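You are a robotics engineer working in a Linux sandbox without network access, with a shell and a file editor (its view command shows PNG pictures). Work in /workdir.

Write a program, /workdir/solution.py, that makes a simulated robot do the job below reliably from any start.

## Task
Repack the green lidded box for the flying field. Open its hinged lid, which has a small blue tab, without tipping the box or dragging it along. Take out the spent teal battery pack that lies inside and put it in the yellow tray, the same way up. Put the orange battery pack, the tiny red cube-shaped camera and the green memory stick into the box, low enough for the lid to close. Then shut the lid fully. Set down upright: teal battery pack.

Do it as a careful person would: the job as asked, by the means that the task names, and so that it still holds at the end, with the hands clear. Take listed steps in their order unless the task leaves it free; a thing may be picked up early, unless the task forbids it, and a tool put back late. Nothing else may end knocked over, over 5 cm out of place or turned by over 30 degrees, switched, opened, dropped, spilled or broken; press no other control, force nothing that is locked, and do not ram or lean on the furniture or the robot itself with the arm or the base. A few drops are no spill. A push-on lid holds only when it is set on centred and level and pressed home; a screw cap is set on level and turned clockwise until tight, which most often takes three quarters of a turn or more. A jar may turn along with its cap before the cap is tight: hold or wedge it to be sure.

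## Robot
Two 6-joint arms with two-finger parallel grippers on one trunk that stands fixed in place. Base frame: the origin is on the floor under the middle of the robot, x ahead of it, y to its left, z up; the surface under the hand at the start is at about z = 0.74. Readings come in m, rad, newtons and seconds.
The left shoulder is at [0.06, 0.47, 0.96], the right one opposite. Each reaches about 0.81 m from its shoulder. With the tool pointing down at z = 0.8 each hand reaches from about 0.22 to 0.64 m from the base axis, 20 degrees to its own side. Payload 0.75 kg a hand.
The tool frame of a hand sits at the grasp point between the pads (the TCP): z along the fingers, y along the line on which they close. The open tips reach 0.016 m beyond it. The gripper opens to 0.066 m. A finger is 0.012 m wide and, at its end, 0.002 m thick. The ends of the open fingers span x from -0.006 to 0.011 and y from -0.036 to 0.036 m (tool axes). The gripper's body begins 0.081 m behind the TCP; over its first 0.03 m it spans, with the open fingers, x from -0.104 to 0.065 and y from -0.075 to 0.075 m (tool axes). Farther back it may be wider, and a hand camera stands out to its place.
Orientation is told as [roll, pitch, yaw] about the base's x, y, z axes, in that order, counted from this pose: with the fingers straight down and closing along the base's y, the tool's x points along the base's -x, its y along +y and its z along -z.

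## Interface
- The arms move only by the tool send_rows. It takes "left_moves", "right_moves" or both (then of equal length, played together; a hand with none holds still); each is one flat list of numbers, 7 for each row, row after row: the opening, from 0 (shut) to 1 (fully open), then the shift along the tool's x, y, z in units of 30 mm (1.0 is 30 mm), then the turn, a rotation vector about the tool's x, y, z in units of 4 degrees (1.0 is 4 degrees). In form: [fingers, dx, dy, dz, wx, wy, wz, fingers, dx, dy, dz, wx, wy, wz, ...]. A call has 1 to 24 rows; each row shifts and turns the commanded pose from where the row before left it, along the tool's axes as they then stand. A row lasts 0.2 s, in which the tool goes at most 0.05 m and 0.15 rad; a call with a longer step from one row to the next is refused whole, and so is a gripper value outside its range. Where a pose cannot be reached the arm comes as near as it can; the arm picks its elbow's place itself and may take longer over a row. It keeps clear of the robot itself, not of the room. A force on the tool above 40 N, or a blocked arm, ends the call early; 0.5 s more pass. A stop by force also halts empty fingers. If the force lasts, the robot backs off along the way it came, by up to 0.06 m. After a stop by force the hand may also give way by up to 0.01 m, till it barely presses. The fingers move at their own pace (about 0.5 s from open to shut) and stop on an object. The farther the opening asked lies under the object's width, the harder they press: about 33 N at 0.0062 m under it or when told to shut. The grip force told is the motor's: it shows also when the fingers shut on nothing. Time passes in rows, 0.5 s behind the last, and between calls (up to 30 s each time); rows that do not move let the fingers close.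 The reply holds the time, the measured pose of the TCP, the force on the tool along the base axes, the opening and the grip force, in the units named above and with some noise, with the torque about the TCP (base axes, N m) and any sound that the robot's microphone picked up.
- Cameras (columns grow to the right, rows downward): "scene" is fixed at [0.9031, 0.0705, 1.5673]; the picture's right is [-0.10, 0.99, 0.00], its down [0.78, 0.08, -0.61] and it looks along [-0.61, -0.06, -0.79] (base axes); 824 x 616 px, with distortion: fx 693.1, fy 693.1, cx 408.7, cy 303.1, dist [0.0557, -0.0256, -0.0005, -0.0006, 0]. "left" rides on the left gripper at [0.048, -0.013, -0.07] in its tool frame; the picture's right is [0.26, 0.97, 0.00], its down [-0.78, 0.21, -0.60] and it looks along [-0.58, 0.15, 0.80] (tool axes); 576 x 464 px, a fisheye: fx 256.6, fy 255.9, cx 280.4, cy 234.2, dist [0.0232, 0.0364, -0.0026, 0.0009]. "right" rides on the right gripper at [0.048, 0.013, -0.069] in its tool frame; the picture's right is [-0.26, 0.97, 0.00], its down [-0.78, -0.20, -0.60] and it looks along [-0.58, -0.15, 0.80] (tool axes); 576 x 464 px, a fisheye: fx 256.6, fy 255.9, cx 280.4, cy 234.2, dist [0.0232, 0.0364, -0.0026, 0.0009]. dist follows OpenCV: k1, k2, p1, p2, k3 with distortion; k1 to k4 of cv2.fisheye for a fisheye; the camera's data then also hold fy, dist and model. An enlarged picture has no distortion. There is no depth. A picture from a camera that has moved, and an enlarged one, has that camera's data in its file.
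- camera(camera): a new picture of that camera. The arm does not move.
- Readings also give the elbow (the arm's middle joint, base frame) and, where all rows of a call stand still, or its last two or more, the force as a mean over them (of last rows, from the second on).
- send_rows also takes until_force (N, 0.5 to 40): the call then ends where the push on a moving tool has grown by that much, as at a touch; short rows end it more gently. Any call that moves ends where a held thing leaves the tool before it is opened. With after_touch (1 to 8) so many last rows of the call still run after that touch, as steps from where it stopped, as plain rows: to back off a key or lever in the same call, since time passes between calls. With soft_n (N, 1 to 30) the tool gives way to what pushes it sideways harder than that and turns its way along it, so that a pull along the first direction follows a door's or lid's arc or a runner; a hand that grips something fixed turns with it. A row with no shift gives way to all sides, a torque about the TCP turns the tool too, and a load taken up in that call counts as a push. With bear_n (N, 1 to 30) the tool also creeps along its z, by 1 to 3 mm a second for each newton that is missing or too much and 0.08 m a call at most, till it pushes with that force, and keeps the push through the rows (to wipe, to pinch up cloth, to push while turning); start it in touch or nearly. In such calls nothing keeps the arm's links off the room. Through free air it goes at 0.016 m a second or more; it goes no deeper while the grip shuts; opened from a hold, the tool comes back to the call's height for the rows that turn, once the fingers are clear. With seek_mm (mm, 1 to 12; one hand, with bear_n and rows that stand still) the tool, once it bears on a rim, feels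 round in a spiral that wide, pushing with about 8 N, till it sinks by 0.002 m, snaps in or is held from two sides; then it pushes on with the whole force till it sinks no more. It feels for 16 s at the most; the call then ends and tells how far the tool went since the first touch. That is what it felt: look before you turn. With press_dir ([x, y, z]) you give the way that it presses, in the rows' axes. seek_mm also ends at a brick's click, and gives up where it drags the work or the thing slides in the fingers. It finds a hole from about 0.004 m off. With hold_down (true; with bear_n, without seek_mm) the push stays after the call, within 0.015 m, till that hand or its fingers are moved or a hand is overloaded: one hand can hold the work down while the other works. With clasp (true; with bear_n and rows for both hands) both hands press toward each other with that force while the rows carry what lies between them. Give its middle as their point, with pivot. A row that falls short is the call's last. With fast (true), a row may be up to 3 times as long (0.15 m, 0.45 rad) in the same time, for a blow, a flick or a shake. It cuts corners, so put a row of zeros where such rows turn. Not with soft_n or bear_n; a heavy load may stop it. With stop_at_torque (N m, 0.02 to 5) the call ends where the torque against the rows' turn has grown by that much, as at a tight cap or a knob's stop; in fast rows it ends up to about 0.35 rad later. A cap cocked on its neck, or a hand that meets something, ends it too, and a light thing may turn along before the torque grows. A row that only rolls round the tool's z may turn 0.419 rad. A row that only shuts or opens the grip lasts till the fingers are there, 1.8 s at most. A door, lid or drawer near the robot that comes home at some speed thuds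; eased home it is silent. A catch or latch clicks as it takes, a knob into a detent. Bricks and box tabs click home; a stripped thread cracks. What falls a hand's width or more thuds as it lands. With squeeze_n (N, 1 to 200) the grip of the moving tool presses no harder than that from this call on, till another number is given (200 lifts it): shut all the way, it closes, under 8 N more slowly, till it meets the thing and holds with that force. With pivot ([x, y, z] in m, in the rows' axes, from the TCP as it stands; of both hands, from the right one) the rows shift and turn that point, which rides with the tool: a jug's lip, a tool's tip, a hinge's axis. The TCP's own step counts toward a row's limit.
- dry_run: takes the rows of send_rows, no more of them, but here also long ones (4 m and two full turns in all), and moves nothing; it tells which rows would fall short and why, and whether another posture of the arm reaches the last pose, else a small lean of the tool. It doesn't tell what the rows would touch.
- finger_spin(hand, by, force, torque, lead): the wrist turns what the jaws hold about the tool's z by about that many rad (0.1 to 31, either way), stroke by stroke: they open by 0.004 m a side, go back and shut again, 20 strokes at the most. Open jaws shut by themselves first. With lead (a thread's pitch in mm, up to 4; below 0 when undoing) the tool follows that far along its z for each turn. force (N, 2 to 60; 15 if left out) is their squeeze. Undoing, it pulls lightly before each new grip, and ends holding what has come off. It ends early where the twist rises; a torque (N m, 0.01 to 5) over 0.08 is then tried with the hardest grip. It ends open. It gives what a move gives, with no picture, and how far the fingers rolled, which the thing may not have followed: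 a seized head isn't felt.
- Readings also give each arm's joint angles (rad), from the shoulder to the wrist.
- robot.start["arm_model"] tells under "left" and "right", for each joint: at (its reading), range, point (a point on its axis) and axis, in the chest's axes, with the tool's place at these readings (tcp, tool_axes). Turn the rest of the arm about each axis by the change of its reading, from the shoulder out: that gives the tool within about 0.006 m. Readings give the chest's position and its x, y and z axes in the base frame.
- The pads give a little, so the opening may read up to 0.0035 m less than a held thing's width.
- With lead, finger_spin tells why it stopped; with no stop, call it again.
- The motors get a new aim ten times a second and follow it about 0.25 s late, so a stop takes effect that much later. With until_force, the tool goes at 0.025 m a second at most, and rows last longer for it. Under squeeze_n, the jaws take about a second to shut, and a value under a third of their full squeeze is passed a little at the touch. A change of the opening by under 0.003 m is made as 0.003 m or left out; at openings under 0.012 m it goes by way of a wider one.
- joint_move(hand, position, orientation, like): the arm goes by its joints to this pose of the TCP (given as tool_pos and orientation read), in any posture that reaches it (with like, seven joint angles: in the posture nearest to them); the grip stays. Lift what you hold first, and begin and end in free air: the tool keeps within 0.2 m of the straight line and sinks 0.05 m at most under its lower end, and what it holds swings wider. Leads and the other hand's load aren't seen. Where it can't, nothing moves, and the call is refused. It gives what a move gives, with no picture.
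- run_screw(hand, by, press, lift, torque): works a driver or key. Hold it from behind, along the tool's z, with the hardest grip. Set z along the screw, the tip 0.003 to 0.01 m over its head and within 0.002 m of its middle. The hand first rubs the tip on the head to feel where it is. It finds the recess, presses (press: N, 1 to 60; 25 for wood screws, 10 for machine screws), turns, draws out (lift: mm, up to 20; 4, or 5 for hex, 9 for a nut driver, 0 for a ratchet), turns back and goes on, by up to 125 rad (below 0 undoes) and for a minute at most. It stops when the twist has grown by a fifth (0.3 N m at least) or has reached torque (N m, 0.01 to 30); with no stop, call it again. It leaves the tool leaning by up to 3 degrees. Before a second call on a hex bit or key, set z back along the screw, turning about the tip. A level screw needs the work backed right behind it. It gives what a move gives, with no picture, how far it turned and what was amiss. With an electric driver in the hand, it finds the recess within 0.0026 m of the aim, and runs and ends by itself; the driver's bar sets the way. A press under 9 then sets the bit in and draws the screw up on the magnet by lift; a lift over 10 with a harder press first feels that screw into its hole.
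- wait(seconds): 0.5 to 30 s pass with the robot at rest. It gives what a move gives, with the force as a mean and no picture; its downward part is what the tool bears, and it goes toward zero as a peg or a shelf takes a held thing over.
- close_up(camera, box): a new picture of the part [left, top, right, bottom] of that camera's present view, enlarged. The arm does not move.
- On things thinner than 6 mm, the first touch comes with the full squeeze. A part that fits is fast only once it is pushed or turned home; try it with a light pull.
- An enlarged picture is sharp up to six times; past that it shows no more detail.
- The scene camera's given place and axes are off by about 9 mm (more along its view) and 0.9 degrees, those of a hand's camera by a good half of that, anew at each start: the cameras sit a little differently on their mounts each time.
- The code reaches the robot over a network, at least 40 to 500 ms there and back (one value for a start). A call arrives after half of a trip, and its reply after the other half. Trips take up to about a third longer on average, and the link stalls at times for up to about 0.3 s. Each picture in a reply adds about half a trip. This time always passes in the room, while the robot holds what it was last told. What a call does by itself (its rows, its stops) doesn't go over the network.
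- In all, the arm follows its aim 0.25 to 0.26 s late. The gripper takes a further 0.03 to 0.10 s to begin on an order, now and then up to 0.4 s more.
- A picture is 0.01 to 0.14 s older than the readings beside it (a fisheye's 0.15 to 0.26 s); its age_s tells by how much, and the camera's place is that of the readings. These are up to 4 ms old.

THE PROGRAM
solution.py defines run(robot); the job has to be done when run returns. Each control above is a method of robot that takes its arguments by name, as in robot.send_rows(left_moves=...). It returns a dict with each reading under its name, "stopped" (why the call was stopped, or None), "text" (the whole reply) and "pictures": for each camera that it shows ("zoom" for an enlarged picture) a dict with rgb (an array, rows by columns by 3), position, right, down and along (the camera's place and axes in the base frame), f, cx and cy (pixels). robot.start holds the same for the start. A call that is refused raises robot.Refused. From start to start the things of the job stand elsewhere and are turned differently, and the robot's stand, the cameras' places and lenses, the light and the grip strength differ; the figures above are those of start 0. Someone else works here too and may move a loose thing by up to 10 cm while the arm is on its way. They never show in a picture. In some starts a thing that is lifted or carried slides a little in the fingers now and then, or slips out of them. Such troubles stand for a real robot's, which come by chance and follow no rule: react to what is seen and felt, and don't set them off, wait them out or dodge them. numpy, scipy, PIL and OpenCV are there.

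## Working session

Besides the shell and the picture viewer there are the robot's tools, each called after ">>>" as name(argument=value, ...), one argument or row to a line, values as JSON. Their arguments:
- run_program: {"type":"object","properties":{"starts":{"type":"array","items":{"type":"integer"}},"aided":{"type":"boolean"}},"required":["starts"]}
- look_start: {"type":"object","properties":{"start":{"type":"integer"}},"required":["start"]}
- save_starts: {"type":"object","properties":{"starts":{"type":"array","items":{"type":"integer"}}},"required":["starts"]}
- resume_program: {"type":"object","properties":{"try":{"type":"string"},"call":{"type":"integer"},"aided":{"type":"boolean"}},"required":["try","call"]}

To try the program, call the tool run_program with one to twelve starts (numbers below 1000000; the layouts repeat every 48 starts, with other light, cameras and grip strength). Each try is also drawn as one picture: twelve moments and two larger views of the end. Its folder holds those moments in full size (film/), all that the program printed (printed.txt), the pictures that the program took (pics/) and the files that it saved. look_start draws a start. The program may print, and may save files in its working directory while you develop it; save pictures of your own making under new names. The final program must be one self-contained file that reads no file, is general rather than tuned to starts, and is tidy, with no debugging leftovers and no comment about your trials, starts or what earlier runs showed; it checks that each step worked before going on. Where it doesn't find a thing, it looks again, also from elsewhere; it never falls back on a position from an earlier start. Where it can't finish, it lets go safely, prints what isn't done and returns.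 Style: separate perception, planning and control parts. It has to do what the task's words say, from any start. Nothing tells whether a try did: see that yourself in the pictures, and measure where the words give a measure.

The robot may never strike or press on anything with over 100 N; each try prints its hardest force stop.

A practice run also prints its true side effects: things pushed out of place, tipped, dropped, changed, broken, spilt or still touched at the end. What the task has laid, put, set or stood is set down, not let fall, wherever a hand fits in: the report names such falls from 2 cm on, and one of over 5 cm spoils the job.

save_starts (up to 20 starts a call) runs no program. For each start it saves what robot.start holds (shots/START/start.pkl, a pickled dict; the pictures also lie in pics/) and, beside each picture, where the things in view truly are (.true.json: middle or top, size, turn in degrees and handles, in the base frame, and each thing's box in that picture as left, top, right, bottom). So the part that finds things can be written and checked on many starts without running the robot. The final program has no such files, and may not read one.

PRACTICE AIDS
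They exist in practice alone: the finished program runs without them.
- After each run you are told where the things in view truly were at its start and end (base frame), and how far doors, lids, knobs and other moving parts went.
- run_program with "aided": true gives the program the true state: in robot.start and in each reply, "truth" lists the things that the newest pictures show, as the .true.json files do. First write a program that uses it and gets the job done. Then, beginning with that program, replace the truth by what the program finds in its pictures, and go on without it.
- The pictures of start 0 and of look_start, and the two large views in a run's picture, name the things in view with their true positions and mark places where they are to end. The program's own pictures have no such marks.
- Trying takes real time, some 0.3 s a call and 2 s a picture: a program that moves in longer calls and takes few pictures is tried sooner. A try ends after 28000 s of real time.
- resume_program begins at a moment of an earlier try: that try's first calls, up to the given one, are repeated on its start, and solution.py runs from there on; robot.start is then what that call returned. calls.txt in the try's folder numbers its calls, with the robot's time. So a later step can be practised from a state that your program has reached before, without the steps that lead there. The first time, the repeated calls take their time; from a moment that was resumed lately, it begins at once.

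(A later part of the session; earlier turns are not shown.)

```bash
cd /workdir && sed -n 300,560p src/e_task.py; cat src/d_control.py
```

```text
        trace("led", arm.lag(TIP) * 1e3)
        if target == 0:
            self.press_home(arm)
        worker.glide(arm, stroke.path[-1:], 0.012)

    def press_home(self, arm):
        """Press on the lid, harder and harder, till the catch clicks."""
        for force in (8, 14, 20, 26, 31, 36):
            if "click" in self.rig.text:
                break
            arm.push(-force * Z, TIP)
            done = self.rig.hold(arm, 3)
            trace("press", force, self.world["box"].local(arm.point(TIP)) * 1e3)
            if not done:
                break
        arm.push(np.zeros(3))
        self.rig.hold(arm)


class Packer:
    """Moving the loose things."""

    def __init__(self, worker):
        self.worker, self.rig, self.world = worker, worker.rig, worker.world
        self.stage, self.fallen, self.boxed = None, None, {}

    def is_home(self, name):
        floor = self.world.floors.get(name, TABLE_Z)
        return floor == TABLE_Z + TRAY_FLOOR if name == "teal pack" else floor >= TABLE_Z + BOX_FLOOR

    def homes(self, name):
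        """The sets of spots at which a thing may end."""
        if name == "teal pack":
            return [spots_in_tray(self.world["tray"])]
        waiting = sum(other != name and not self.is_home(other) for other in NEW_THINGS)
        homes = [spots_in_box(self.world["box"], name, waiting, [model.kin.shoulder for model in self.worker.models])]
        if name == "stick" and self.is_home("orange pack"):
            homes.append(spots_on_pack(self.world["orange pack"]))
        return homes

    def locate(self, name):
        """Find a thing. One that was let go inside the box and shows nowhere else lies hidden there."""
        try:
            self.worker.find(name)
        except Setback:
            if name not in self.boxed:
                raise
            self.world.expect(name, self.boxed[name].pose, self.boxed[name].floor)

    def bring_nearer(self, name):
        """Move a thing to its place, or to a spot on the way there; True if it is in its place.
        One that has fallen into its place is set down there properly, if it can be taken."""
        worker = self.worker
        if not worker.held:
            worker.find("tray" if name == "teal pack" else "box")
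            self.locate(name)
            fallen, self.fallen = self.fallen == name and self.world.is_sharp(name), None
            if self.is_home(name) and not fallen:
                return True
            options = all_grasps(worker.obstacles(), name, worker.models)
            if not options:
                return self.is_home(name) or self.nudge(name)
            self.pick_up(best_transfer(worker.obstacles(), options, worker.models, self.homes(name)))
        self.set_down()
        return self.is_home(name)

    def clear_way_for_lid(self, name):
        """Move a thing to a handy spot if the open lid would be in the way of taking it."""
        worker = self.worker
        if not worker.held:
            worker.find(name)
            transfer = early_transfer(worker.obstacles(), name, worker.models, self.homes(name))
            if transfer is None:
                return True
            self.pick_up(transfer)
        self.set_down()
        return True

    def nudge(self, name):
        """Slide a thing that lies too tight for any grasp a little way towards the open, and look at it again."""
        worker = self.worker
        for _ in range(2):
            stroke = freeing_stroke(worker.obstacles(), name, worker.models)
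            if stroke.path is None:
                self.world.forget(name)
                raise Setback(f"no way to get at the {name}")
            arm = worker.take_turn(stroke.model)
            trace("nudge", name, arm.side, round(stroke.cost, 1))
            if np.linalg.norm(arm.point(TIP, stroke.path[0]) - arm.point(TIP)) < 0.015:
                break
            worker.travel(arm, stroke.path[0], 0.0)
            worker.look(arm)
        worker.travel(arm, stroke.path[0], 0.0)
        self.rig.settle(arm)
        self.world.forget(name)
        worker.glide(arm, stroke.path[1:], 0.008)
        worker.look(arm)
        return False

    def refit(self, grasp):
        """The same grasp on the thing as it is now known to lie."""
        for fresh in grasps(self.worker.obstacles(), grasp.name, grasp.model, like=grasp):
            if fresh.cost < grasp.cost + 6:
                return fresh
        raise Setback(f"the {grasp.name} does not lie as planned")

    def pick_up(self, transfer):
        worker, grasp = self.worker, transfer.grasp
        if grasp is None:
            raise Setback("no way to move it")
        name, arm = grasp.name, worker.take_turn(grasp.model)
        self.boxed.pop(name, None)
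        trace("pick", name, arm.side, grasp.choice, round(grasp.cost, 1), round(transfer.cost, 1), transfer.staged)
        worker.travel(arm, grasp.path[-1], grasp.opening)
        if name not in worker.look(arm):
            self.world.forget(name)
            raise Setback(f"the {name} is not where it was")
        grasp = self.refit(grasp)
        worker.travel(arm, grasp.path[-1])
        near = len(grasp.path) // 2
        worker.glide(arm, grasp.path[:near - 1:-1], 0.012)
        self.rig.settle(arm)
        worker.look(arm)
        grasp = self.refit(grasp)
        if np.linalg.norm(arm.point(TIP, grasp.path[near]) - arm.point(TIP)) > 0.015:
            raise Setback(f"the {name} has been moved")
        worker.glide(arm, grasp.path[near::-1], 0.008)
        trace("down", arm.lag(TIP) * 1e3)
        if np.linalg.norm(arm.lag(TIP)) > 0.008:
            worker.glide(arm, grasp.path[1:], 0.012)
            raise Setback(f"the fingers met something beside the {name}")
        self.rig.set_opening(arm, max(grasp.width - 0.009, 0.0))
        trace("shut", round(arm.width * 1e3, 1), arm.lag(TIP) * 1e3)
        self.world.forget(name, hand=arm.point())
        if not self.holds(arm, grasp):
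            self.rig.set_opening(arm, grasp.opening)
            worker.glide(arm, grasp.path[1:], 0.012)
            raise Setback(f"the fingers missed the {name}")
        worker.held, self.stage = grasp, transfer.spots if transfer.staged else None
        worker.glide(arm, grasp.path[1:], 0.01)

    @staticmethod
    def holds(arm, grasp):
        return -0.005 < arm.width - grasp.width < 0.006

    def check_grip(self):
        """After a setback: is the thing still between the fingers?"""
        grasp = self.worker.held
        arm = grasp and self.worker.arms[grasp.model]
        if grasp and not self.holds(arm, grasp):
            self.worker.held, self.fallen = None, grasp.name
            self.world.forget(grasp.name, hand=arm.point())

    def placing(self, grasp, anywhere):
        """The path up from where the held thing is best set down, and the floor there."""
        obstacles = self.worker.obstacles()
        homes = [] if anywhere else [self.stage] if self.stage else self.homes(grasp.name)
        for choices in (homes, [spots_on_table(obstacles, grasp.name, grasp.model, grasp.model)]):
            found = [(cost, path, spots.floor) for spots in choices for path, cost in placings(obstacles, grasp, spots)]
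            if found:
                trace("placing", [(round(c, 1), f) for c, _, f in found])
                return min(found, key=lambda placing: placing[0])[1:]
        raise Setback(f"no place for the {grasp.name}")

    def set_down(self, anywhere=False):
        """Set the held thing down in its place or else on the table, and see where it then lies."""
        worker, grasp = self.worker, self.worker.held
        arm = worker.arms[grasp.model]
        worker.travel(arm, self.placing(grasp, anywhere)[0][-1])
        worker.look(arm)
        path, floor = self.placing(grasp, anywhere)
        worker.travel(arm, path[-1])
        self.rig.settle(arm)
        worker.glide(arm, path[::-1], 0.008)
        for _ in range(8):
            trace("touch", arm.lag(TIP) * 1e3, round(arm.width * 1e3, 1))
            if arm.lag(TIP)[2] > 0.0045:
                break
            worker.follow(arm, arm.shifted(-0.003 * Z))
        if not self.holds(arm, grasp):
            raise Setback(f"the {grasp.name} has slipped out")
        worker.follow(arm, arm.shifted((arm.lag(TIP)[2] - 0.002) * Z))
        self.rig.set_opening(arm, release_width(grasp))
        thing, worker.held = grasp.thing(arm.q, floor), None
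        self.world.expect(grasp.name, thing.pose, floor)
        if grasp.name in NEW_THINGS and self.is_home(grasp.name):
            self.boxed[grasp.name] = thing
        worker.glide(arm, path[1:], 0.01)
        if not any(grasp.name in look() for look in (lambda: worker.look(arm), lambda: worker.view(arm.model, thing.origin, 0.24))):
            self.world.forget(grasp.name)
            raise Setback(f"the {grasp.name} is not where it was set down")

    def let_go(self):
        """Set down whatever is still held."""
        if self.worker.held:
            self.set_down(anywhere=True)
        return True


class Job:
    """The steps in their order. Each is repeated till it finds its goal reached."""

    TRIES = 12

    def __init__(self, robot):
        self.worker = Worker(robot)
        self.lid, self.packer = Lid(self.worker), Packer(self.worker)

    def persist(self, step, *arguments):
        for _ in range(self.TRIES):
            try:
                if step(*arguments):
                    return True
            except Exception as setback:
                print("Setback:", setback)
                trace("SETBACK", setback, "" if isinstance(setback, Setback) else _tb.format_exc())
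                self.packer.check_grip()
        return False

    def all_packed(self):
        """Look over the table once more, and put right what is not in its place."""
        self.worker.overview()
        return all(self.packer.bring_nearer(name) for name in ("teal pack", *NEW_THINGS))

    def hands_clear(self):
        self.worker.overview()
        return True

    def do(self):
        """Returns the steps that are not done."""
        lid, packer = self.lid, self.packer
        steps = [("finding the box", self.worker.survey),
                 *((f"getting at the {name}", packer.clear_way_for_lid, name) for name in NEW_THINGS),
                 ("opening the lid", lid.open_further),
                 ("putting the teal pack in the tray", packer.bring_nearer, "teal pack"),
                 *((f"putting the {name} in the box", packer.bring_nearer, name) for name in NEW_THINGS),
                 ("checking the contents", self.all_packed),
                 ("shutting the lid", lid.shut_further)]
        while steps and self.persist(*steps[0][1:]):
            steps.pop(0)
        self.persist(packer.let_go)
        self.persist(self.hands_clear)
        return [step[0] for step in steps]


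def run(robot):
    undone = Job(robot).do()
    print("Not done: " + "; ".join(undone) if undone else "The box is repacked and shut.")


# ----------------------------------------------------------------------------
# Control
# ----------------------------------------------------------------------------

ROW_SHIFT, ROW_TURN, MOST_ROWS = 0.03, rad(4), 24


class Arm:
    """One arm: where it is (q), where it is meant to be (goal), and what it is told in order to get there (aim)."""

    SAG = np.array([0, 3.18, 1.5, 19, 9, 0]) * 1e-3
    PLAY = np.array([2.5, 11, 7, 3, 3.4, 3.2]) * 1e-3
    PLAY_BY_WEIGHT = np.array([0, 1.2, 0, 0, 0, 0]) * 1e-3
    STIFFNESS = np.array([172.0, 320.0, 370.0, 62.0, 130.0, 30.0])

    def __init__(self, model, start):
        self.model, self.kin, self.side = model, model.kin, model.side
        self.read(start)
        self.opening = self.width
        self.forget_command()

    def read(self, reply):
        self.q, self.width = self.model.joints(reply), reply[self.side + "_width"]

    def forget_command(self):
        """After a stop the robot takes the pose that it has reached as its command."""
        self.aim, self.goal = self.q.copy(), self.q.copy()
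        self.way, self.trim, self.load = np.zeros((3, 6))

    def point(self, local=np.zeros(3), q=None):
        position, tool = self.model.pose(self.q if q is None else q)
        return position + tool @ local

    def lag(self, local=np.zeros(3)):
        """How far a point of the tool is from where it is meant to be."""
        return self.point(local) - self.point(local, self.goal)

    def shifted(self, shift, step=0.02):
        """A straight path from the goal on; it stands still if the arm cannot go that way."""
        path = self.model.line(self.goal, self.point(q=self.goal) + shift, step=step)
        return self.goal[None] if path is None else path

    def push(self, force, local=np.zeros(3)):
        """From the next move on, stay where the arm now is and let a point of the tool push with this force."""
        lever = self.model.pose(self.q)[1] @ local
        self.load = self.kin.jacobian(self.q).T @ np.r_[force, np.cross(lever, force)]
        self.goal, self.way, self.trim = self.q.copy(), np.zeros(6), np.zeros(6)

    def aim_for(self, q):
        """The command that brings the joints to q against sag and friction, there to push as wanted."""
        self.way = np.where(abs(q - self.goal) > 3e-4, np.sign(q - self.goal), self.way)
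        self.goal, weight = q, self.kin.weight(q)
        friction = self.way * (self.PLAY + self.PLAY_BY_WEIGHT * abs(weight))
        return q - self.SAG * weight + friction + self.load / self.STIFFNESS + self.trim

    def step_to(self, aim):
        """The shift and turn, in the tool's axes, from the present command to another."""
        (p0, p1), (r0, r1) = self.kin.pose(np.array([self.aim, aim]))
        return r0.T @ (p1 - p0), turn_vector(r0.T @ r1)

    def rows_needed(self, aim):
        shift, swing = self.step_to(aim)
        return int(max(np.linalg.norm(shift) / 0.045, np.linalg.norm(swing) / 0.135)) + 1

    def row(self, aim):
        shift, swing = self.step_to(aim)
        self.aim = aim
        return [float(v) for v in (np.clip(self.opening / OPEN_WIDTH, 0, 1), *shift / ROW_SHIFT, *swing / ROW_TURN)]


class Rig:
    """Both arms and the link to the robot."""

    def __init__(self, robot, models):
        self.robot, self.text = robot, ""
        self.arms = {model: Arm(model, robot.start) for model in models}

    def take(self, reply):
        self.text = reply["text"]
        for arm in self.arms.values():
            arm.read(reply)
            if reply["stopped"]:
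                arm.forget_command()
        return not reply["stopped"]

    def picture(self, camera):
        return self.robot.camera(camera=camera)["pictures"][camera]

    def move(self, paths, slow=1):
        """Play {arm: joint path} together, with at least `slow` rows to a pose; False if the robot stopped early."""
        rows = {arm: [] for arm in paths}
        for index in range(max(len(path) for path in paths.values())):
            aims = {arm: arm.aim_for(path[min(index, len(path) - 1)]) for arm, path in paths.items()}
            count = max(slow, *(arm.rows_needed(aim) for arm, aim in aims.items()))
            for arm, aim in aims.items():
                rows[arm] += [arm.row(between) for between in np.linspace(arm.aim, aim, count + 1)[1:]]
        for first in range(0, len(rows[arm]), MOST_ROWS):
            moves = {arm.side + "_moves": sum(own[first:first + MOST_ROWS], []) for arm, own in rows.items()}
            if not self.take(self.robot.send_rows(**moves)):
                return False
        return True

    def hold(self, arm, rows=1):
        return self.move({arm: [arm.goal]}, rows)

    def set_opening(self, arm, opening):
        arm.opening = opening
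        return self.hold(arm, 3)

    def align(self, arm):
        """Have the robot's command, which the rows only change, set to a known pose: the present one."""
        q = arm.q
        position, tool = arm.kin.pose(q)
        orientation = Rotation.from_matrix(tool @ DOWN).as_euler("xyz")
        reached = self.take(self.robot.joint_move(hand=arm.side, position=position.tolist(),
                                                  orientation=orientation.tolist(), like=arm.kin.to_reading(q)))
        arm.forget_command()
        arm.aim = q if reached else arm.q

    def settle(self, arm, tolerance=0.0012):
        """In free air, take out what the arm still lacks of its goal."""
        for _ in range(3):
            if np.linalg.norm(arm.lag(TIP)) < tolerance:
                break
            lack = arm.goal - arm.q
            arm.trim = np.clip(arm.trim + 0.8 * lack * (np.sign(lack) == arm.way), -0.03, 0.03)
            goal, arm.goal = arm.goal, arm.goal - lack * (abs(lack) > 0.002)
            if not self.move({arm: [goal]}):
                return False
        return True
```

```bash
cd /workdir && sed -n 1,330p src/c_planning.py
```

```text
# ----------------------------------------------------------------------------
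# Planning
# ----------------------------------------------------------------------------

OPEN_WIDTH, FLOOR_SINK = 0.066, 0.016
TIP = np.array([0.004, 0.0, 0.016])
LID_HALF_OPEN, LID_OPEN = rad(58), rad(105)


def filled(low, high, radius):
    """Balls (x, y, z, radius) that fill a block."""
    lines = [np.linspace(a + 0.75 * radius, b - 0.75 * radius, max(2, round((b - a) / (1.5 * radius))))
             for a, b in zip(low, high)]
    return np.column_stack(grid(*lines, [radius]))


HAND_BODY = np.vstack([filled([-0.024, -0.076, -0.112], [0.024, 0.076, -0.078], 0.013),
                       filled([0.024, -0.028, -0.09], [0.066, 0.028, -0.063], 0.013),
                       filled([-0.122, -0.03, -0.15], [-0.03, 0.03, -0.098], 0.018),
                       [[-0.005, 0.0, z, 0.045] for z in (-0.135, -0.17, -0.2)]])


def hand_balls(width):
    """The hand at this opening as balls in the tool frame."""
    back, across, side = grid([0.0, 0.005, 0.011, 0.018, 0.027, 0.037, 0.048, 0.062, 0.076], [0, 0.5, 1], [-1, 1])
    radius = np.minimum(0.001 + 0.16 * back, 0.011)
    low, high = -0.001 - 0.42 * back + radius, 0.009 + 0.28 * back - radius
    x = np.maximum(low, -0.018) * (1 - across) + np.minimum(high, 0.018) * across
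    fingers = np.column_stack([x, side * (width / 2 + np.minimum(0.24 * back, 0.013)), TIP[2] - back, radius])
    return np.vstack([fingers, HAND_BODY])


def arm_balls(model, path, local):
    """Centres of the balls of the hand (`local`) and the arm for each joint vector of a path, and their radii."""
    elbow, wrist, tcp, tool = model.links(np.reshape(path, (-1, 6)))
    hand = tcp[:, None] + local[:, :3] @ np.swapaxes(tool, 1, 2)
    fore, upper = np.linspace(elbow, wrist, 6, axis=1), np.linspace(elbow, model.kin.shoulder, 6, axis=1)[:, 1:3]
    return np.concatenate([hand, fore, upper], 1), np.r_[local[:, 3], [0.045] * 8]


class Block:
    """An obstacle between two corners in a frame of its own; with `wall`, an open container."""

    def __init__(self, origin, axes, low, high, wall=None):
        self.middle, self.axes, self.wall = origin + axes @ np.add(low, high) / 2, axes, wall
        self.half = np.subtract(high, low) / 2
        self.extent = abs(axes) @ self.half

    def distance(self, points):
        beyond = abs((points - self.middle) @ self.axes) - self.half
        side = np.maximum(beyond[:, 0], beyond[:, 1])
        np.maximum(beyond, 0, out=beyond)
        if self.wall:
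            beyond[:, 0] += np.maximum(-side - self.wall, 0)
        return np.sqrt(np.einsum("ij,ij->i", beyond, beyond))


class Obstacles:
    """What an arm must keep clear of: the table, the robot's stand, the things, clutter and the other arm."""

    NEAR = 0.04
    WHOLE_HAND = np.array([[0, 0, -0.02, 0.05], [0, 0, -0.09, 0.085], [-0.07, 0, -0.125, 0.07]])

    def __init__(self, things, clutter, postures):
        self.things, self.clutter, self.postures = things, clutter, postures
        self.blocks = [Block(np.zeros(3), np.eye(3), [-0.2, -0.6, 0.7], [0.182, 0.6, 0.835]),
                       Block(np.zeros(3), np.eye(3), [-0.12, -0.04, 0.8], [-0.02, 0.04, 1.8])]
        for name, thing in things.items():
            x, y, z = thing.shape.size * [0.5, 0.5, 1]
            if name == "box":
                self.blocks += [Block(thing.hinge, thing.lid_axes, [-x, -0.161, 0], [x, 0.003, 0.004]),
                                Block(thing.hinge, thing.lid_axes, [-0.015, -0.172, -0.001], [0.015, -0.16, 0.005])]
                z = BOX_HEIGHT
            hollow = name == "tray" or name == "box" and thing.pose[3] > 0.5
            self.blocks.append(Block(thing.origin, thing.axes, [-x, -y, 0], [x, y, z], 0.004 if hollow else None))
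        self.arms = {model: arm_balls(model, q, self.WHOLE_HAND) for model, q in postures.items()}

    def changed(self, **things):
        """The same with these things elsewhere, or (None) left out."""
        things = {name: thing for name, thing in {**self.things, **things}.items() if thing is not None}
        return Obstacles(things, self.clutter, self.postures)

    def with_lid(self, angle):
        box = self.things["box"]
        return self.changed(box=Placed(box.shape, [*box.pose[:3], angle]))

    def clearance(self, model, path, balls, sink=0.0):
        """For each joint vector the least gap to an obstacle (up to NEAR), and the least height over clutter.
        The table counts as lower by `sink`."""
        centres, radii = arm_balls(model, path, balls)
        above = centres[..., 2] - radii - TABLE_Z
        gap = np.minimum((above + sink).min(1), self.NEAR)
        low, high = centres.min(0) - radii[:, None] - self.NEAR, centres.max(0) + radii[:, None] + self.NEAR
        for block in self.blocks:
            near = np.all((low < block.middle + block.extent) & (high > block.middle - block.extent), 1)
            if near.any():
                distance = block.distance(centres[:, near].reshape(-1, 3)).reshape(len(centres), -1)
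                gap = np.minimum(gap, (distance - radii[near]).min(1))
        for other, ((spots,), sizes) in self.arms.items():
            for spot, size in zip(spots, sizes + 0.02) if other is not model else ():
                near = np.all((low < spot + size) & (high > spot - size), 1)
                if near.any():
                    gap = np.minimum(gap, (np.linalg.norm(centres[:, near] - spot, axis=2) - radii[near]).min(1) - size)
        heights = self.clutter.height_at(centres)
        return gap, np.where(heights > 0, above - heights, 1.0).min(1)

    def hide(self, target, eyes):
        """For each eye, whether something stands between it and a point."""
        lines = np.linspace(eyes, target, 40, axis=1)[:, :-3].reshape(-1, 3)
        gaps = np.min([block.distance(lines) for block in self.blocks], 0)
        return gaps.reshape(len(eyes), -1).min(1) < 0.008

    def cost(self, model, path, balls, least=0.001):
        """How awkward each joint vector is near the table: tight, over clutter, stretched or near a joint's limit.
        Infinite if it is out of reach or nearer than `least` to an obstacle."""
        path = np.reshape(path, (-1, 6))
        cost, usable = np.full(len(path), np.inf), np.flatnonzero(np.isfinite(path).all(1))
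        if len(usable) > 30:
            usable = usable[self.clearance(model, path[usable], balls[::7], sink=FLOOR_SINK)[0] > least]
        if len(usable):
            q = path[usable]
            gap, over = self.clearance(model, q, balls, sink=FLOOR_SINK)
            span = np.linalg.norm(model.links(q)[1] - model.kin.shoulder, axis=1)
            strains = [(0.013 - gap) / 0.005, np.minimum(0.005 - over, 0.05) / 0.007, (span - 0.525) / 0.022,
                       (0.45 - q[:, 4]) / 0.2, (abs(q[:, 5]) - 2.7) / 0.3, (abs(q[:, 3]) - 1.5) / 0.5]
            cost[usable] = np.where((gap > least) & (span < 0.601), (np.maximum(strains, 0) ** 2).sum(0), np.inf)
        return cost


def joint_line(begin, end, step=0.012):
    """Joint vectors from begin (left out) to end, with the hand moving about `step` from one to the next."""
    travel = abs(end - begin) @ [0.55, 0.55, 0.4, 0.2, 0.2, 0.1]
    return np.linspace(begin, end, int(travel / step / 1.5) + 2)[1:]


def exits(model, q):
    """Ways out of a tight place, each as its corners from q on: a step aside, then one up and back."""
    position, tool = model.pose(q)
    inward = unit((model.kin.shoulder - position) * [1, 1, 0])
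    ways = []
    for aside in 0.05 * np.array([0 * Z, -tool[:, 2], X, -X, Y, -Y]):
        for height, back in zip(*grid([0.0, 0.05, 0.12, 0.2], [0.0, 0.12])):
            steps = [step for step in (aside, height * Z + back * inward) if step.any()]
            corners = model.solve(position + np.cumsum([0 * Z, *steps], 0), tool)[1:]
            if np.all(abs(corners - q) < 1.2):
                ways.append([tuple(corner) for corner in (q, *corners)])
    return ways


def route(obstacles, model, begin, end, balls):
    """Corners of a free joint path from begin to end, or None. Near its ends it may be as tight as they are."""
    random = np.random.default_rng(0)
    ends = np.array([begin, end])
    positions, (end_gaps, end_overs) = model.pose(ends)[0], obstacles.clearance(model, ends, balls)

    @functools.cache
    def room(a, b):
        """The least gap on a leg, and whether it stays clear of clutter."""
        path = joint_line(np.array(a), np.array(b))
        gap, over = obstacles.clearance(model, path, balls)
        away = 0.25 * np.linalg.norm(model.pose(path)[0][:, None] - positions, axis=2)
        gap = np.where(gap > (end_gaps - 0.003 + away).min(1), 1.0, gap)
        return gap.min(), np.all(over > np.minimum(0.01, (end_overs - 0.01 + away).min(1)))

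    def free(corners, margin, heed_clutter):
        rooms = (room(a, b) for a, b in zip(corners, corners[1:]))
        return all(gap > margin and (clear or not heed_clutter) for gap, clear in rooms)

    def length(corners):
        return np.linalg.norm(np.diff(corners, axis=0) * [3, 3, 2, 1, 1, 0.5], axis=1).sum() + 0.1 * len(corners)

    def detour(first, last):
        middle = first + random.uniform(0, 1, 6) * np.subtract(last, first) + random.normal(0, 0.25, 6) * [1, 1, 1, 0, 1, 0]
        return tuple(np.clip(middle, np.maximum(model.kin.low, [-9, -9, -9, -9, 0.2, -9]) + 0.1, model.kin.high - 0.1))

    if free([tuple(begin), tuple(end)], 0.025, True):
        return [end]
    ways = [exits(model, q) for q in ends]
    for demands in ((0.025, True), (0.012, True), (0.012, False), (0.005, False)):
        firsts, lasts = ([way for way in own if free(way, *demands)] for own in ways)
        pairs = [(first, last[::-1]) for first in firsts for last in lasts]
        options = [first + last for first, last in pairs]
        options += [first + [detour(first[-1], last[0])] + last for first, last in pairs[::len(pairs) // 200 + 1]]
        options.sort(key=length)
        for corners in (options[i] for i in np.unique(np.geomspace(1, len(options), 120).astype(int) - 1)):
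            if free(corners, *demands):
                return np.array(corners[1:])
    return None


def rest_joints(model):
    """A posture off to the arm's own side, out of the way of the other arm and the scene camera."""
    return np.array([-0.25 * np.sign(model.kin.shoulder[1]), -0.2, 1.75, 0.0, 1.5, 0.0])


def viewpoints(obstacles, model, target, distance, near):
    """Postures from which the hand's camera sees a point from about this distance, those like `near` first."""
    heading, tilt, spin = grid(rad(np.arange(0, 360, 30)), rad([0, 15, 30, 45]), rad(np.arange(0, 360, 45)))
    tools = rot_z(heading) @ rot_y(tilt) @ rot_z(spin) @ DOWN
    sight = tools @ unit([-0.15, 0.0, 1.0])
    q = model.solve(target - distance * sight - tools @ [0.048, 0.0, -0.07], tools)
    cost = obstacles.cost(model, q, hand_balls(OPEN_WIDTH), least=0.03) + (tilt / rad(35)) ** 2
    cost += np.nan_to_num(((q - near) ** 2).sum(1)) + 6 * obstacles.hide(target, target - distance * sight)
    return [q[i] for i in np.argsort(cost) if np.isfinite(cost[i])]


def way_out(obstacles, model, q, height, loads):
    """The best straight path up and away from q, and its cost, for a hand that is each of `loads` (balls) on it."""
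    position, tool = model.pose(q)
    best = None, np.inf
    for direction, price in ((unit(Z - tool[:, 2]), 0.0), (Z, 0.1), (-tool[:, 2], 0.2), (unit(0.5 * Z - tool[:, 2] + 0.4 * unit(model.kin.shoulder - position)), 0.5)):
        path = model.line(q, position + direction * height / direction[2], step=0.012) if price < best[1] else None
        if path is not None:
            cost = price + max(obstacles.cost(model, [q, *path], balls).max() for balls in loads)
            best = min(best, (np.vstack([q, path]), cost), key=lambda option: option[1])
    return best


class Grip:
    """How a thing may be taken. Styles: height of the fingertips, play of the open jaws, price. The hand may
    lean across the thing or be skewed (degrees), and lie off its middle; it may be set down with a tilt."""

    def __init__(self, styles, leans, skews, offsets, tilts):
        self.styles, self.offsets = np.array(styles), offsets
        self.leans, self.skews, self.tilts = (sorted({*angles, *np.negative(angles)}) for angles in (leans, skews, tilts))


GRIPS = {
    "teal pack": Grip([(0.018, 0.022, 0), (0.026, 0.014, 1.5)], [0, 8], [0, 12, 24, 36], [0, -0.015, 0.015], [0]),
    "orange pack": Grip([(0.013, 0.022, 0), (0.016, 0.012, 1), (0.025, 0.01, 3)],
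                        [0, 6, 12], [0, 12, 24], [0, -0.015, 0.015], [0, 10]),
    "camera": Grip([(0.003, 0.018, 0), (0.006, 0.01, 1.2)], [0, 8, 16, 24], [0, 12], [0], [0, 12, 24]),
    "stick": Grip([(0.0012, 0.016, 0), (0.0012, 0.009, 1.2)], [0, 6, 12], [0, 12, 24, 36], [0, -0.008, 0.008], [0, 10, 20]),
}


class Grasp:
    """A thing's place in the hand, and the path up from where the hand takes it."""

    def __init__(self, name, model, choice, opening, origin, axes):
        self.name, self.model, self.choice, self.opening = name, model, choice, opening
        self.origin, self.axes, self.width = origin, axes, SHAPES[name].size[1]
        x, y, z = SHAPES[name].size * [0.5, 0.5, 1]
        points = np.column_stack(grid(np.linspace(-x, x, 7), [-y, 0, y], [0, z / 2, z]))
        self.balls = np.vstack([hand_balls(self.width), np.c_[origin + points @ axes.T, np.zeros(len(points))]])
        self.corners = origin + block([-x, -y, 0], [x, y, z]) @ axes.T
        self.path, self.cost = None, np.inf

    def thing(self, q, floor):
        """The thing as it stands when the hand lets go of it at q."""
        position, tool = self.model.pose(q)
        heading = tool @ self.axes[:, 0]
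        pose = [*(position + tool @ self.origin)[:2], np.arctan2(heading[1], heading[0]), 0.0]
        return Placed(SHAPES[self.name], pose, floor)


def lift_height(floor):
    """Out of the box a thing has to rise over the rim; from the table a little less will do."""
    return max(TABLE_Z + BOX_HEIGHT + 0.024 - floor, 0.06) if floor > TABLE_Z + TRAY_FLOOR else 0.06


def cheapest(obstacles, model, q, prices, balls, least, count=500):
    """Indices of the usable joint vectors among those of lowest price, with their whole cost, best first."""
    reached = np.flatnonzero(np.isfinite(q).all(1) & np.isfinite(prices))
    reached = reached[np.argsort(prices[reached])]
    indices, costs = np.zeros(0, int), np.zeros(0)
    for first in range(0, len(reached), count):
        batch = reached[first:first + count]
        if len(costs) > 40 and np.sort(costs)[40] < prices[batch[0]]:
            break
        cost = prices[batch] + obstacles.cost(model, q[batch], balls, least)
        indices, costs = np.r_[indices, batch[np.isfinite(cost)]], np.r_[costs, cost[np.isfinite(cost)]]
    return indices[np.argsort(costs)], np.sort(costs)


def grasps(obstacles, name, model, like=None):
    """The best way for this arm to take a thing at each pitch of the hand, best first; with `like`,
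    that grasp alone if it still fits."""
    thing, grip = obstacles.things[name], GRIPS[name]
    choices = np.array(grid([0, 180], np.arange(-50, 51, 10), grip.leans, grip.skews, grip.offsets,
                            range(len(grip.styles)))) if like is None else like.choice[:, None]
    flip, pitch, lean, skew, offset, style = choices
    tip_height, play, price = grip.styles[style.astype(int)].T
    price = price + (pitch / 40) ** 2 + (1.7 * lean / max(grip.leans)) ** 2 + (skew / 18) ** 2 + (offset / 0.016) ** 2
    axes = rot_z(thing.pose[2] + rad(skew))
    tools = axes @ rot_x(rad(lean)) @ rot_y(rad(pitch)) @ rot_z(rad(flip)) @ DOWN
    width = thing.shape.size[1] / np.cos(rad(skew)) + 0.012 * np.tan(rad(abs(skew)))
    opening = np.minimum(np.round((width + play) / 0.002) * 0.002, OPEN_WIDTH)
    height = tip_height + 0.005 * abs(tools[:, 2, 0]) + opening / 2 * abs(tools[:, 2, 1])
    middles = thing.point(offset[:, None] * X)
    positions = middles + height[:, None] * Z - tools @ TIP
    q = model.solve(positions, tools)
    others, cost = obstacles.changed(**{name: None}), price.copy()
    for value in np.unique(opening):
        cost[opening == value] += others.cost(model, q[opening == value], hand_balls(value))
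    found, tries = {}, {}
    for i in np.argsort(cost)[:np.isfinite(cost).sum()]:
        kind = flip[i], pitch[i]
        tries[kind] = tries.get(kind, 0) + 1
        if tries[kind] > 4 or kind in found and found[kind].cost < cost[i] + 1:
            continue
        origin = middles[i] - offset[i] * axes[i, :, 0] - positions[i]
        grasp = Grasp(name, model, choices[:, i], opening[i], origin @ tools[i], tools[i].T @ axes[i])
        grasp.path, rest = way_out(others, model, q[i], lift_height(thing.floor), [hand_balls(opening[i]), grasp.balls])
        grasp.cost = price[i] + rest
        if grasp.cost < (found[kind].cost if kind in found else np.inf):
            found[kind] = grasp
    return sorted(found.values(), key=lambda grasp: grasp.cost)


class Spots:
    """Places where a thing may be set down: points on one floor or on top of a `support`, yaws, and prices."""

    def __init__(self, points, yaws, prices, upright=False, support=None):
        self.points, self.yaws, self.prices, self.upright = points, yaws, prices, upright
        self.floor, self.support = points[0, 2], support


def spots_in_tray(tray):
    x, y, yaw = grid([0, -0.01, 0.01], [0, -0.01, 0.01], rad(np.arange(0, 360, 15)))
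    points = tray.point(np.c_[x, y, 0 * x + TRAY_FLOOR])
    return Spots(points, tray.pose[2] + yaw, (x ** 2 + y ** 2) / 0.012 ** 2 + np.sin(yaw) ** 2, upright=True)


def spots_in_box(box, name, waiting, shoulders):
    """While other things are `waiting`, a spot costs by the share that it takes up of the floor within easy reach.
    The near end counts most: there the rear arm can reach round the lid."""
    x, y = grid(np.linspace(-0.09, 0.09, 13), np.linspace(-0.054, 0.054, 7))
```

```bash
cd /workdir && sed -n 330,640p src/c_planning.py
```

```text
    x, y = grid(np.linspace(-0.09, 0.09, 13), np.linspace(-0.054, 0.054, 7))
    points = box.point(np.c_[x, y, 0 * x + BOX_FLOOR])
    front = min(shoulders, key=lambda shoulder: box.local(shoulder)[1])
    ease = np.clip((0.69 - np.linalg.norm((points - front)[:, :2], axis=1)) / 0.08, 0.01, 1)
    ease *= 1 + 7 * x * np.sign(box.local(front)[0])
    taken = np.exp(-(np.linalg.norm(points[:, None] - points, axis=2) / (SHAPES[name].size[0] / 2 + 0.025)) ** 2)
    index, yaw = grid(range(len(points)), rad(np.arange(0, 360, 15)))
    price = 12 * min(waiting, 2) * (taken @ ease) / ease.sum()
    return Spots(points[index], box.pose[2] + yaw, price[index] - price.min() + 0.2 * np.sin(2 * yaw) ** 2)


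def spots_on_pack(pack):
    """On top of the orange pack, where a flat thing still lies well below the lid."""
    x, yaw = grid([0.0, -0.008, 0.008], rad(np.arange(0, 360, 15)))
    points = pack.point(np.c_[x, 0 * x, 0 * x + pack.shape.size[2]])
    return Spots(points, pack.pose[2] + yaw, 8 + (x / 0.008) ** 2 + 3 * np.sin(yaw) ** 2, True, "orange pack")


def spots_on_table(obstacles, name, giver, taker):
    """Bare places with room round them, in one arm's reach, where a thing lies handy for the same or the other."""
    clutter, size = obstacles.clutter, SHAPES[name].size
    bare = ndimage.binary_closing(clutter.bare & (clutter.heights == 0), iterations=2)
    points = clutter.feet[::3, ::3][ndimage.distance_transform_edt(bare)[::3, ::3] * clutter.CELL > size[1] / 2]
    room = points[:, 0] - 0.17
    for other, thing in obstacles.things.items():
        if other != name:
            beyond = np.maximum(abs(thing.local(points)[:, :2]) - thing.shape.size[:2] / 2, 0)
            room = np.minimum(room, np.linalg.norm(beyond, axis=1))
    price = (np.maximum(0.065 - room, 0) / 0.015) ** 2 + (points[:, 1] / 0.15) ** 2
    price += 8 * obstacles.hide(taker.kin.shoulder, points + 0.11 * Z)
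    for model, easy in ((giver, 0.64), (taker, 0.52)):
        reach = points - model.kin.shoulder
        price += (np.maximum(np.hypot(reach[:, 0], reach[:, 1]) - easy, 0) / 0.04) ** 2
    order = np.argsort(price)
    index, yaw = grid(np.r_[order[:50], order[50:200:3]], rad(np.arange(0, 360, 15)))
    askew = np.sin(yaw - np.arctan2(reach[index, 1], reach[index, 0])) ** 2
    return Spots(points[index], yaw, price[index] + 2 * askew, upright=True)


def placings(obstacles, grasp, spots, count=1):
    """The best ways to set a held thing down, each as the path up from there and its cost."""
    model, others, size = grasp.model, obstacles.changed(**{grasp.name: None}), SHAPES[grasp.name].size
    if spots.support:
        support = others.things[spots.support]
        others = others.changed(**{spots.support: Placed(support.shape, support.pose, support.floor - FLOOR_SINK)})
    index, tilt = grid(range(len(spots.yaws)), rad([0] if spots.upright else GRIPS[grasp.name].tilts))
    tools = rot_z(spots.yaws[index]) @ rot_y(tilt) @ grasp.axes.T
    foot = SHAPES[grasp.name].parts[0].high[0] * abs(np.sin(tilt))
    q = model.solve(spots.points[index] + foot[:, None] * Z - tools @ grasp.origin, tools)
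    loads = [grasp.balls, hand_balls(release_width(grasp))]
    price = spots.prices[index] + (foot / 0.004) ** 2 + ((q[:, 5] - grasp.path[0, 5]) / 4) ** 2
    indices, _ = cheapest(others, model, q, price, np.vstack([loads[0][len(loads[1]):], loads[1]]), 0.004)
    found, used = [], []
    for i in indices[:30 * count]:
        if all(np.linalg.norm(spots.points[index[i]] - point) > 0.02 for point in used) or count == 1:
            path, rest = way_out(others, model, q[i], lift_height(spots.floor), loads)
            if path is not None:
                found.append((path, price[i] + rest))
                used.append(spots.points[index[i]])
        if len(found) == count + 2:
            break
    return sorted(found, key=lambda placing: placing[1])[:count]


def release_width(grasp):
    return grasp.width + 0.011


class Transfer:
    """A grasp, and the spots to which it is to take a thing; `staged` if these are only on the way."""

    def __init__(self, grasp, spots, cost, staged=False):
        self.grasp, self.spots, self.cost, self.staged = grasp, spots, cost, staged


def all_grasps(obstacles, name, models):
    return sorted((grasp for model in models for grasp in grasps(obstacles, name, model)), key=lambda grasp: grasp.cost)


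def grasp_cost(obstacles, name, models):
    return min([grasp.cost for grasp in all_grasps(obstacles, name, models)], default=np.inf)


def direct_transfer(obstacles, options, homes):
    """Of these grasps (best first), the one that serves best to take a thing to one of the sets of spots."""
    best = Transfer(None, None, np.inf)
    for spots in homes:
        for grasp in options:
            if grasp.cost + spots.prices.min() + 1.5 > best.cost:
                break
            for _, cost in placings(obstacles, grasp, spots):
                if grasp.cost + cost < best.cost:
                    best = Transfer(grasp, spots, grasp.cost + cost)
    return best


def staged_transfer(obstacles, later, options, models, homes, stages=1):
    """The best move of a thing to a spot on the table from which, among the `later` obstacles, it can go on:
    straight home, or by as many stages as are left."""
    best = Transfer(None, None, np.inf)
    for taker in sorted(models, key=lambda model: np.linalg.norm(homes[0].points.mean(0) - model.kin.shoulder)):
        if not options or best.grasp:
            break
        name = options[0].name
        first = direct_transfer(obstacles, options, [spots_on_table(later, name, options[0].model, taker)])
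        for path, cost in placings(obstacles, first.grasp, first.spots, 4) if first.grasp else []:
            thing = first.grasp.thing(path[0], TABLE_Z)
            then = later.changed(**{name: thing})
            onward = (direct_transfer(then, grasps(then, name, taker), homes) if stages == 1 else
                      staged_transfer(then, then, grasps(then, name, taker), models, homes, stages - 1))
            if first.grasp.cost + cost + onward.cost < best.cost:
                spot = Spots(thing.origin[None], thing.pose[2:3], np.zeros(1), upright=True)
                best = Transfer(first.grasp, spot, first.grasp.cost + cost + onward.cost, staged=True)
            if best.cost < first.cost + 6 * stages:
                break
    return best


def best_transfer(obstacles, options, models, homes):
    """The next move that brings a thing home: at one go or, where that is awkward, by one stage or two."""
    best = direct_transfer(obstacles, options, homes)
    for stages, bearable in ((1, 8), (2, 25)):
        if options and best.cost > options[0].cost + bearable:
            staged = staged_transfer(obstacles, obstacles, options, models, homes, stages)
            best = staged if staged.cost + 4 < best.cost else best
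    return best


def early_transfer(obstacles, name, models, homes):
    """The move before the box is opened, if it is worth it, of a thing that the open lid would shield.
    It allows for the little that the box gives way as its catch is undone."""
    box = obstacles.things["box"]
    later = obstacles.changed(box=Placed(box.shape, [*box.point(0.006 * Y)[:2], box.pose[2], LID_OPEN]))
    shielded = best_transfer(later, all_grasps(later, name, models), models, homes).cost
    early = staged_transfer(obstacles, later, all_grasps(obstacles, name, models) if shielded > 12 else [], models, homes)
    return early if early.cost < shielded - 3 else None


class Stroke:
    """A path on which shut fingertips lead the lid or push a thing. Its first and last poses are clear of it."""

    def __init__(self, model, path, cost):
        self.model, self.path, self.cost = model, path, cost


def free_run(obstacles, name, direction):
    """How far a thing can slide in this direction without meeting anything or nearing the table's edge."""
    thing, runs = obstacles.things[name], np.arange(0.0, 0.125, 0.005)
    x, y, _ = thing.shape.parts[0].high
    points = thing.point(np.column_stack(grid([-x, 0, x], [-y, 0, y], [0.004]))) + runs[:, None, None] * direction
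    gaps = np.min([block.distance(points.reshape(-1, 3)) for block in obstacles.changed(**{name: None}).blocks], 0)
    gaps = gaps.reshape(len(runs), -1)
    inside = np.all(gaps >= np.minimum(0.7 * gaps[0], 0.004), 1)
    middles = thing.origin + runs[:, None] * direction
    safe = obstacles.clutter.edge_distance(middles) > np.minimum(obstacles.clutter.edge_distance(middles[0]) - 0.003, 0.04)
    return runs[max(np.cumprod(inside & safe & (obstacles.clutter.height_at(middles) < 0.015)).sum() - 1, 0)]


def nudge(obstacles, name, model, direction, run):
    """The best stroke of this arm that slides a thing so far in this direction."""
    thing, others, balls = obstacles.things[name], obstacles.changed(**{name: None}), hand_balls(0.0)
    lean, pitch, spin, offset = grid(np.arange(-48, 49, 8), [0, 12, 24, 36], [0, 90, 180, 270], [0, -0.2, 0.2])
    heading = rot_z(np.arctan2(direction[1], direction[0]))
    tools = heading @ rot_x(rad(lean)) @ rot_y(rad(-pitch)) @ rot_z(rad(spin)) @ DOWN
    price = (lean / 40) ** 2 + ((pitch - 24) / 24) ** 2 + (spin % 180 == 0) + 10 * abs(offset)
    behind = abs(direction @ thing.axes) @ thing.shape.size / 2 + 0.01
    height = GRIPS[name].styles[:, 0].mean() + 0.001 + 0.005 * abs(tools[:, 2, 0])
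    begins = thing.origin + np.c_[0 * height - behind, offset * thing.shape.size[1], height] @ heading.T - tools @ TIP
    shift = (run + 0.01) * direction
    q = model.solve(begins, tools)
    cost = price + others.cost(model, q, balls) + others.cost(model, model.solve(begins + shift, tools), balls)
    for i in np.argsort(cost)[:min(np.isfinite(cost).sum(), 12)]:
        push = model.line(q[i], begins[i] + shift, step=0.008)
        if push is not None and np.isfinite(others.cost(model, push, balls)).all():
            down, _ = way_out(obstacles, model, q[i], lift_height(thing.floor), [balls])
            up, _ = way_out(others, model, push[-2], lift_height(thing.floor), [balls])
            if down is not None and up is not None:
                return Stroke(model, np.vstack([down[::-1], push, up]), cost[i])
    return Stroke(model, None, np.inf)


def freeing_stroke(obstacles, name, models):
    """A short push that brings a thing which no grasp fits to a place where one does, or part of the way there."""
    thing, best = obstacles.things[name], Stroke(None, None, np.inf)
    for angle in rad(np.arange(0, 360, 15)):
        direction, stroke = thing.axes @ rot_z(angle) @ X, Stroke(None, None, np.inf)
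        for run in np.arange(0.02, free_run(obstacles, name, direction) + 0.001, 0.02):
            whole = [nudge(obstacles, name, model, direction, run) for model in models if run < 0.07]
            stroke = min([*whole, Stroke(stroke.model, stroke.path, stroke.cost + 4)], key=lambda option: option.cost)
            cost = stroke.cost + run / 0.015 + 4 * np.sin(2 * angle) ** 2
            if cost >= best.cost:
                break
            moved = Placed(thing.shape, thing.pose + np.r_[run * direction, 0], thing.floor)
            cost += grasp_cost(obstacles.changed(**{name: moved}), name, models)
            best = min(best, Stroke(stroke.model, stroke.path, cost), key=lambda option: option.cost)
    return best


class Brace:
    """A hand set against a long wall of the box: the tool's point that touches, and its pose in the box's frame."""

    def __init__(self, model, opening, tip, point, tool, price):
        self.model, self.opening, self.price = model, opening, price
        self.tip, self.point, self.tool = np.array(tip), np.array(point), tool
        self.inward, self.end = -np.sign(point[1]) * Y, np.sign(point[0])

    def joints(self, box, gap=0.0, rise=0.0):
        """The joints with the hand off the wall, or higher."""
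        tool = box.axes @ self.tool
        return self.model.solve(box.point(self.point - gap * self.inward + rise * Z) - tool @ self.tip, tool)

    def approach(self, box):
        return np.array([self.joints(box, gap, rise) for gap, rise in ((0.06, 0.06), (0.018, 0.0), (0.003, 0.0))])


PRY_OPENING, PRY_ROLL = 0.046, rad(19)


def catch_braces(obstacles, models):
    """The hands' places for undoing the catch, and their cost. The front hand has one fingertip just under the
    seam of the lid and the other lower, under the tab; the rear hand pushes against it."""
    box, others = obstacles.things["box"], obstacles.changed(box=None)
    front, rear = sorted(models, key=lambda model: box.local(model.kin.shoulder)[1])
    end = np.sign(box.local(front.kin.shoulder)[0])
    fronts, rears = [], []
    for tilt in (40, 44, 48, 52, 56):
        tool = rot_z(end * rad(3)) @ rot_x(rad(tilt)) @ rot_z(rad(-90)) @ DOWN @ rot_z(-end * PRY_ROLL)
        fronts.append(Brace(front, PRY_OPENING, [0.009, end * (PRY_OPENING / 2 + 0.001), 0.016],
                            [end * (PRY_OPENING + 0.006), -BOX_HALF[1], 0.064], tool, ((tilt - 48) / 8) ** 2))
    for tilt, flip, yaw in zip(*grid([30, 36, 42, 50, 58, 66], [0, 180], [0, 15, 30, 45])):
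        tool = rot_z(-end * rad(yaw)) @ rot_x(rad(-tilt)) @ rot_z(rad(flip - 90)) @ DOWN
        rears.append(Brace(rear, 0.0, [0.009 if flip else -0.001, 0.0, 0.016], [end * 0.052, BOX_HALF[1], 0.062], tool,
                           ((tilt - 44) / 12) ** 2 + (yaw / 30) ** 2 + flip / 360))

    def cost(brace):
        path = [*brace.approach(box), brace.joints(box, -0.004)]
        return brace.price + others.cost(brace.model, path, hand_balls(brace.opening)).max()

    front, rear = min(fronts, key=cost), min(rears, key=cost)
    return front, rear, cost(front) + cost(rear)


def lid_stroke(obstacles, models, angles, tracks, facing, spread):
    """The best stroke through these angles of the lid. Each track gives the fingertips' place at each angle, in
    the coordinates of the shut box, and a price. The fingers point within `spread` of `facing` (same axes)."""
    box = obstacles.things["box"]
    lids = [Placed(box.shape, [*box.pose[:3], angle]) for angle in angles]
    scenes = [obstacles.with_lid(max(angle, 0.0)) for angle in angles]
    heading, tilt, spin = grid(rad(np.arange(0, 360, 15)), rad([8, 20, 32, 44, 52, 60, 70, 80, 90]), rad([0, 90, 180, 270]))
    tools = rot_z(heading) @ rot_y(tilt) @ rot_z(spin) @ DOWN
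    balls = hand_balls(0.0)
    balls = balls[balls[:, 2] < -0.015]

    def clear_of(lid, point, axes):
        away = unit(-axes[..., 2] - 0.3 * np.sign(facing[2]) * lid.lid_axes[:, 2])
        return lid.lid_point(point) + 0.035 * away - axes @ TIP

    def ends(model, point, index):
        askew = np.arccos(np.clip(tools[:, :, 2] @ lids[index].lid_axes @ unit(facing), -1, 1))
        q = model.solve(lids[index].lid_point(point) - tools @ TIP, tools)
        price = np.where(askew < spread, 2 * (askew / spread) ** 2, np.inf)
        chosen, cost = (values[:80] for values in cheapest(scenes[index], model, q, price, balls, 0.004, count=150))
        off = model.solve(clear_of(lids[index], point, tools[chosen]), tools[chosen])
        return tools[chosen], q[chosen], cost + scenes[index].cost(model, off, balls)

    def stroke(model, track, first, last):
        axes = turn(np.linspace(0, 1, len(angles))[:, None] * turn_vector(last @ first.T)) @ first
        positions = np.array([lid.lid_point(point) for lid, point in zip(lids, track)]) - axes @ TIP
        path = model.through(np.vstack([clear_of(lids[0], track[0], first), positions, clear_of(lids[-1], track[-1], last)]),
                             np.array([first, *axes, last]))
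        if path is None:
            return Stroke(model, None, np.inf)
        return Stroke(model, path, max(scene.cost(model, q, balls)[0] for scene, q in zip(scenes, path[1:])))

    options = []
    for model in models:
        for track, price in tracks:
            (firsts, q0, cost0), (lasts, q1, cost1) = ends(model, track[0], 0), ends(model, track[-1], -1)
            swing = np.arccos(np.clip((np.einsum("aij,bij->ab", firsts, lasts) - 1) / 2, -1, 1))
            cost = price + cost0[:, None] + cost1 + 2 * swing ** 2 + 0.2 * ((q0[:, None] - q1) ** 2).sum(2)
            for a, b in zip(*np.unravel_index(np.argsort(cost, None)[:8], cost.shape)):
                options.append((cost[a, b], model, track, firsts[a], lasts[b]))
    best = Stroke(None, None, np.inf)
    for cost, *option in sorted(options, key=lambda option: option[0])[:40]:
        if cost + 0.5 < best.cost:
            found = stroke(*option)
            found.cost += cost
            best = min(best, found, key=lambda stroke: stroke.cost)
    return best


def lifting_stroke(obstacles, models):
    """From under the tab to half open."""
    box = obstacles.things["box"]
    models = [min(models, key=lambda model: box.local(model.kin.shoulder)[1])]
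    angles = np.linspace(box.pose[3] - rad(10), LID_HALF_OPEN, 18)
    radius = np.interp(angles, rad([3, 35]), [0.167, 0.148])
    tracks = [(HINGE + np.c_[0 * radius, -radius, 0 * radius - 0.004], 0.0)]
    return lid_stroke(obstacles, models, angles, tracks, [0, 1, 0.3], rad(68))


def pushing_stroke(obstacles, models, target):
    """From the lid's present angle to the target, on its inner face to open it or on its outer face to shut it."""
    box = obstacles.things["box"]
    way = np.sign(target - box.pose[3])
    angles = np.linspace(box.pose[3], target, int(abs(target - box.pose[3]) / rad(5)) + 2)
    end = np.sign(box.local(models[0].kin.shoulder)[0])
    tracks = [(np.tile(HINGE + [end * along, -radius, 0.0015 - 0.004 * way], (len(angles), 1)),
               (along / 0.09) ** 2 + (0.148 - radius) / 0.01)
              for along, radius in zip(*grid([0.0, 0.05, 0.1], [0.148, 0.12] if target else [0.148]))]
    return lid_stroke(obstacles, models, angles, tracks, way * Z, rad(68 if target else 55))
```

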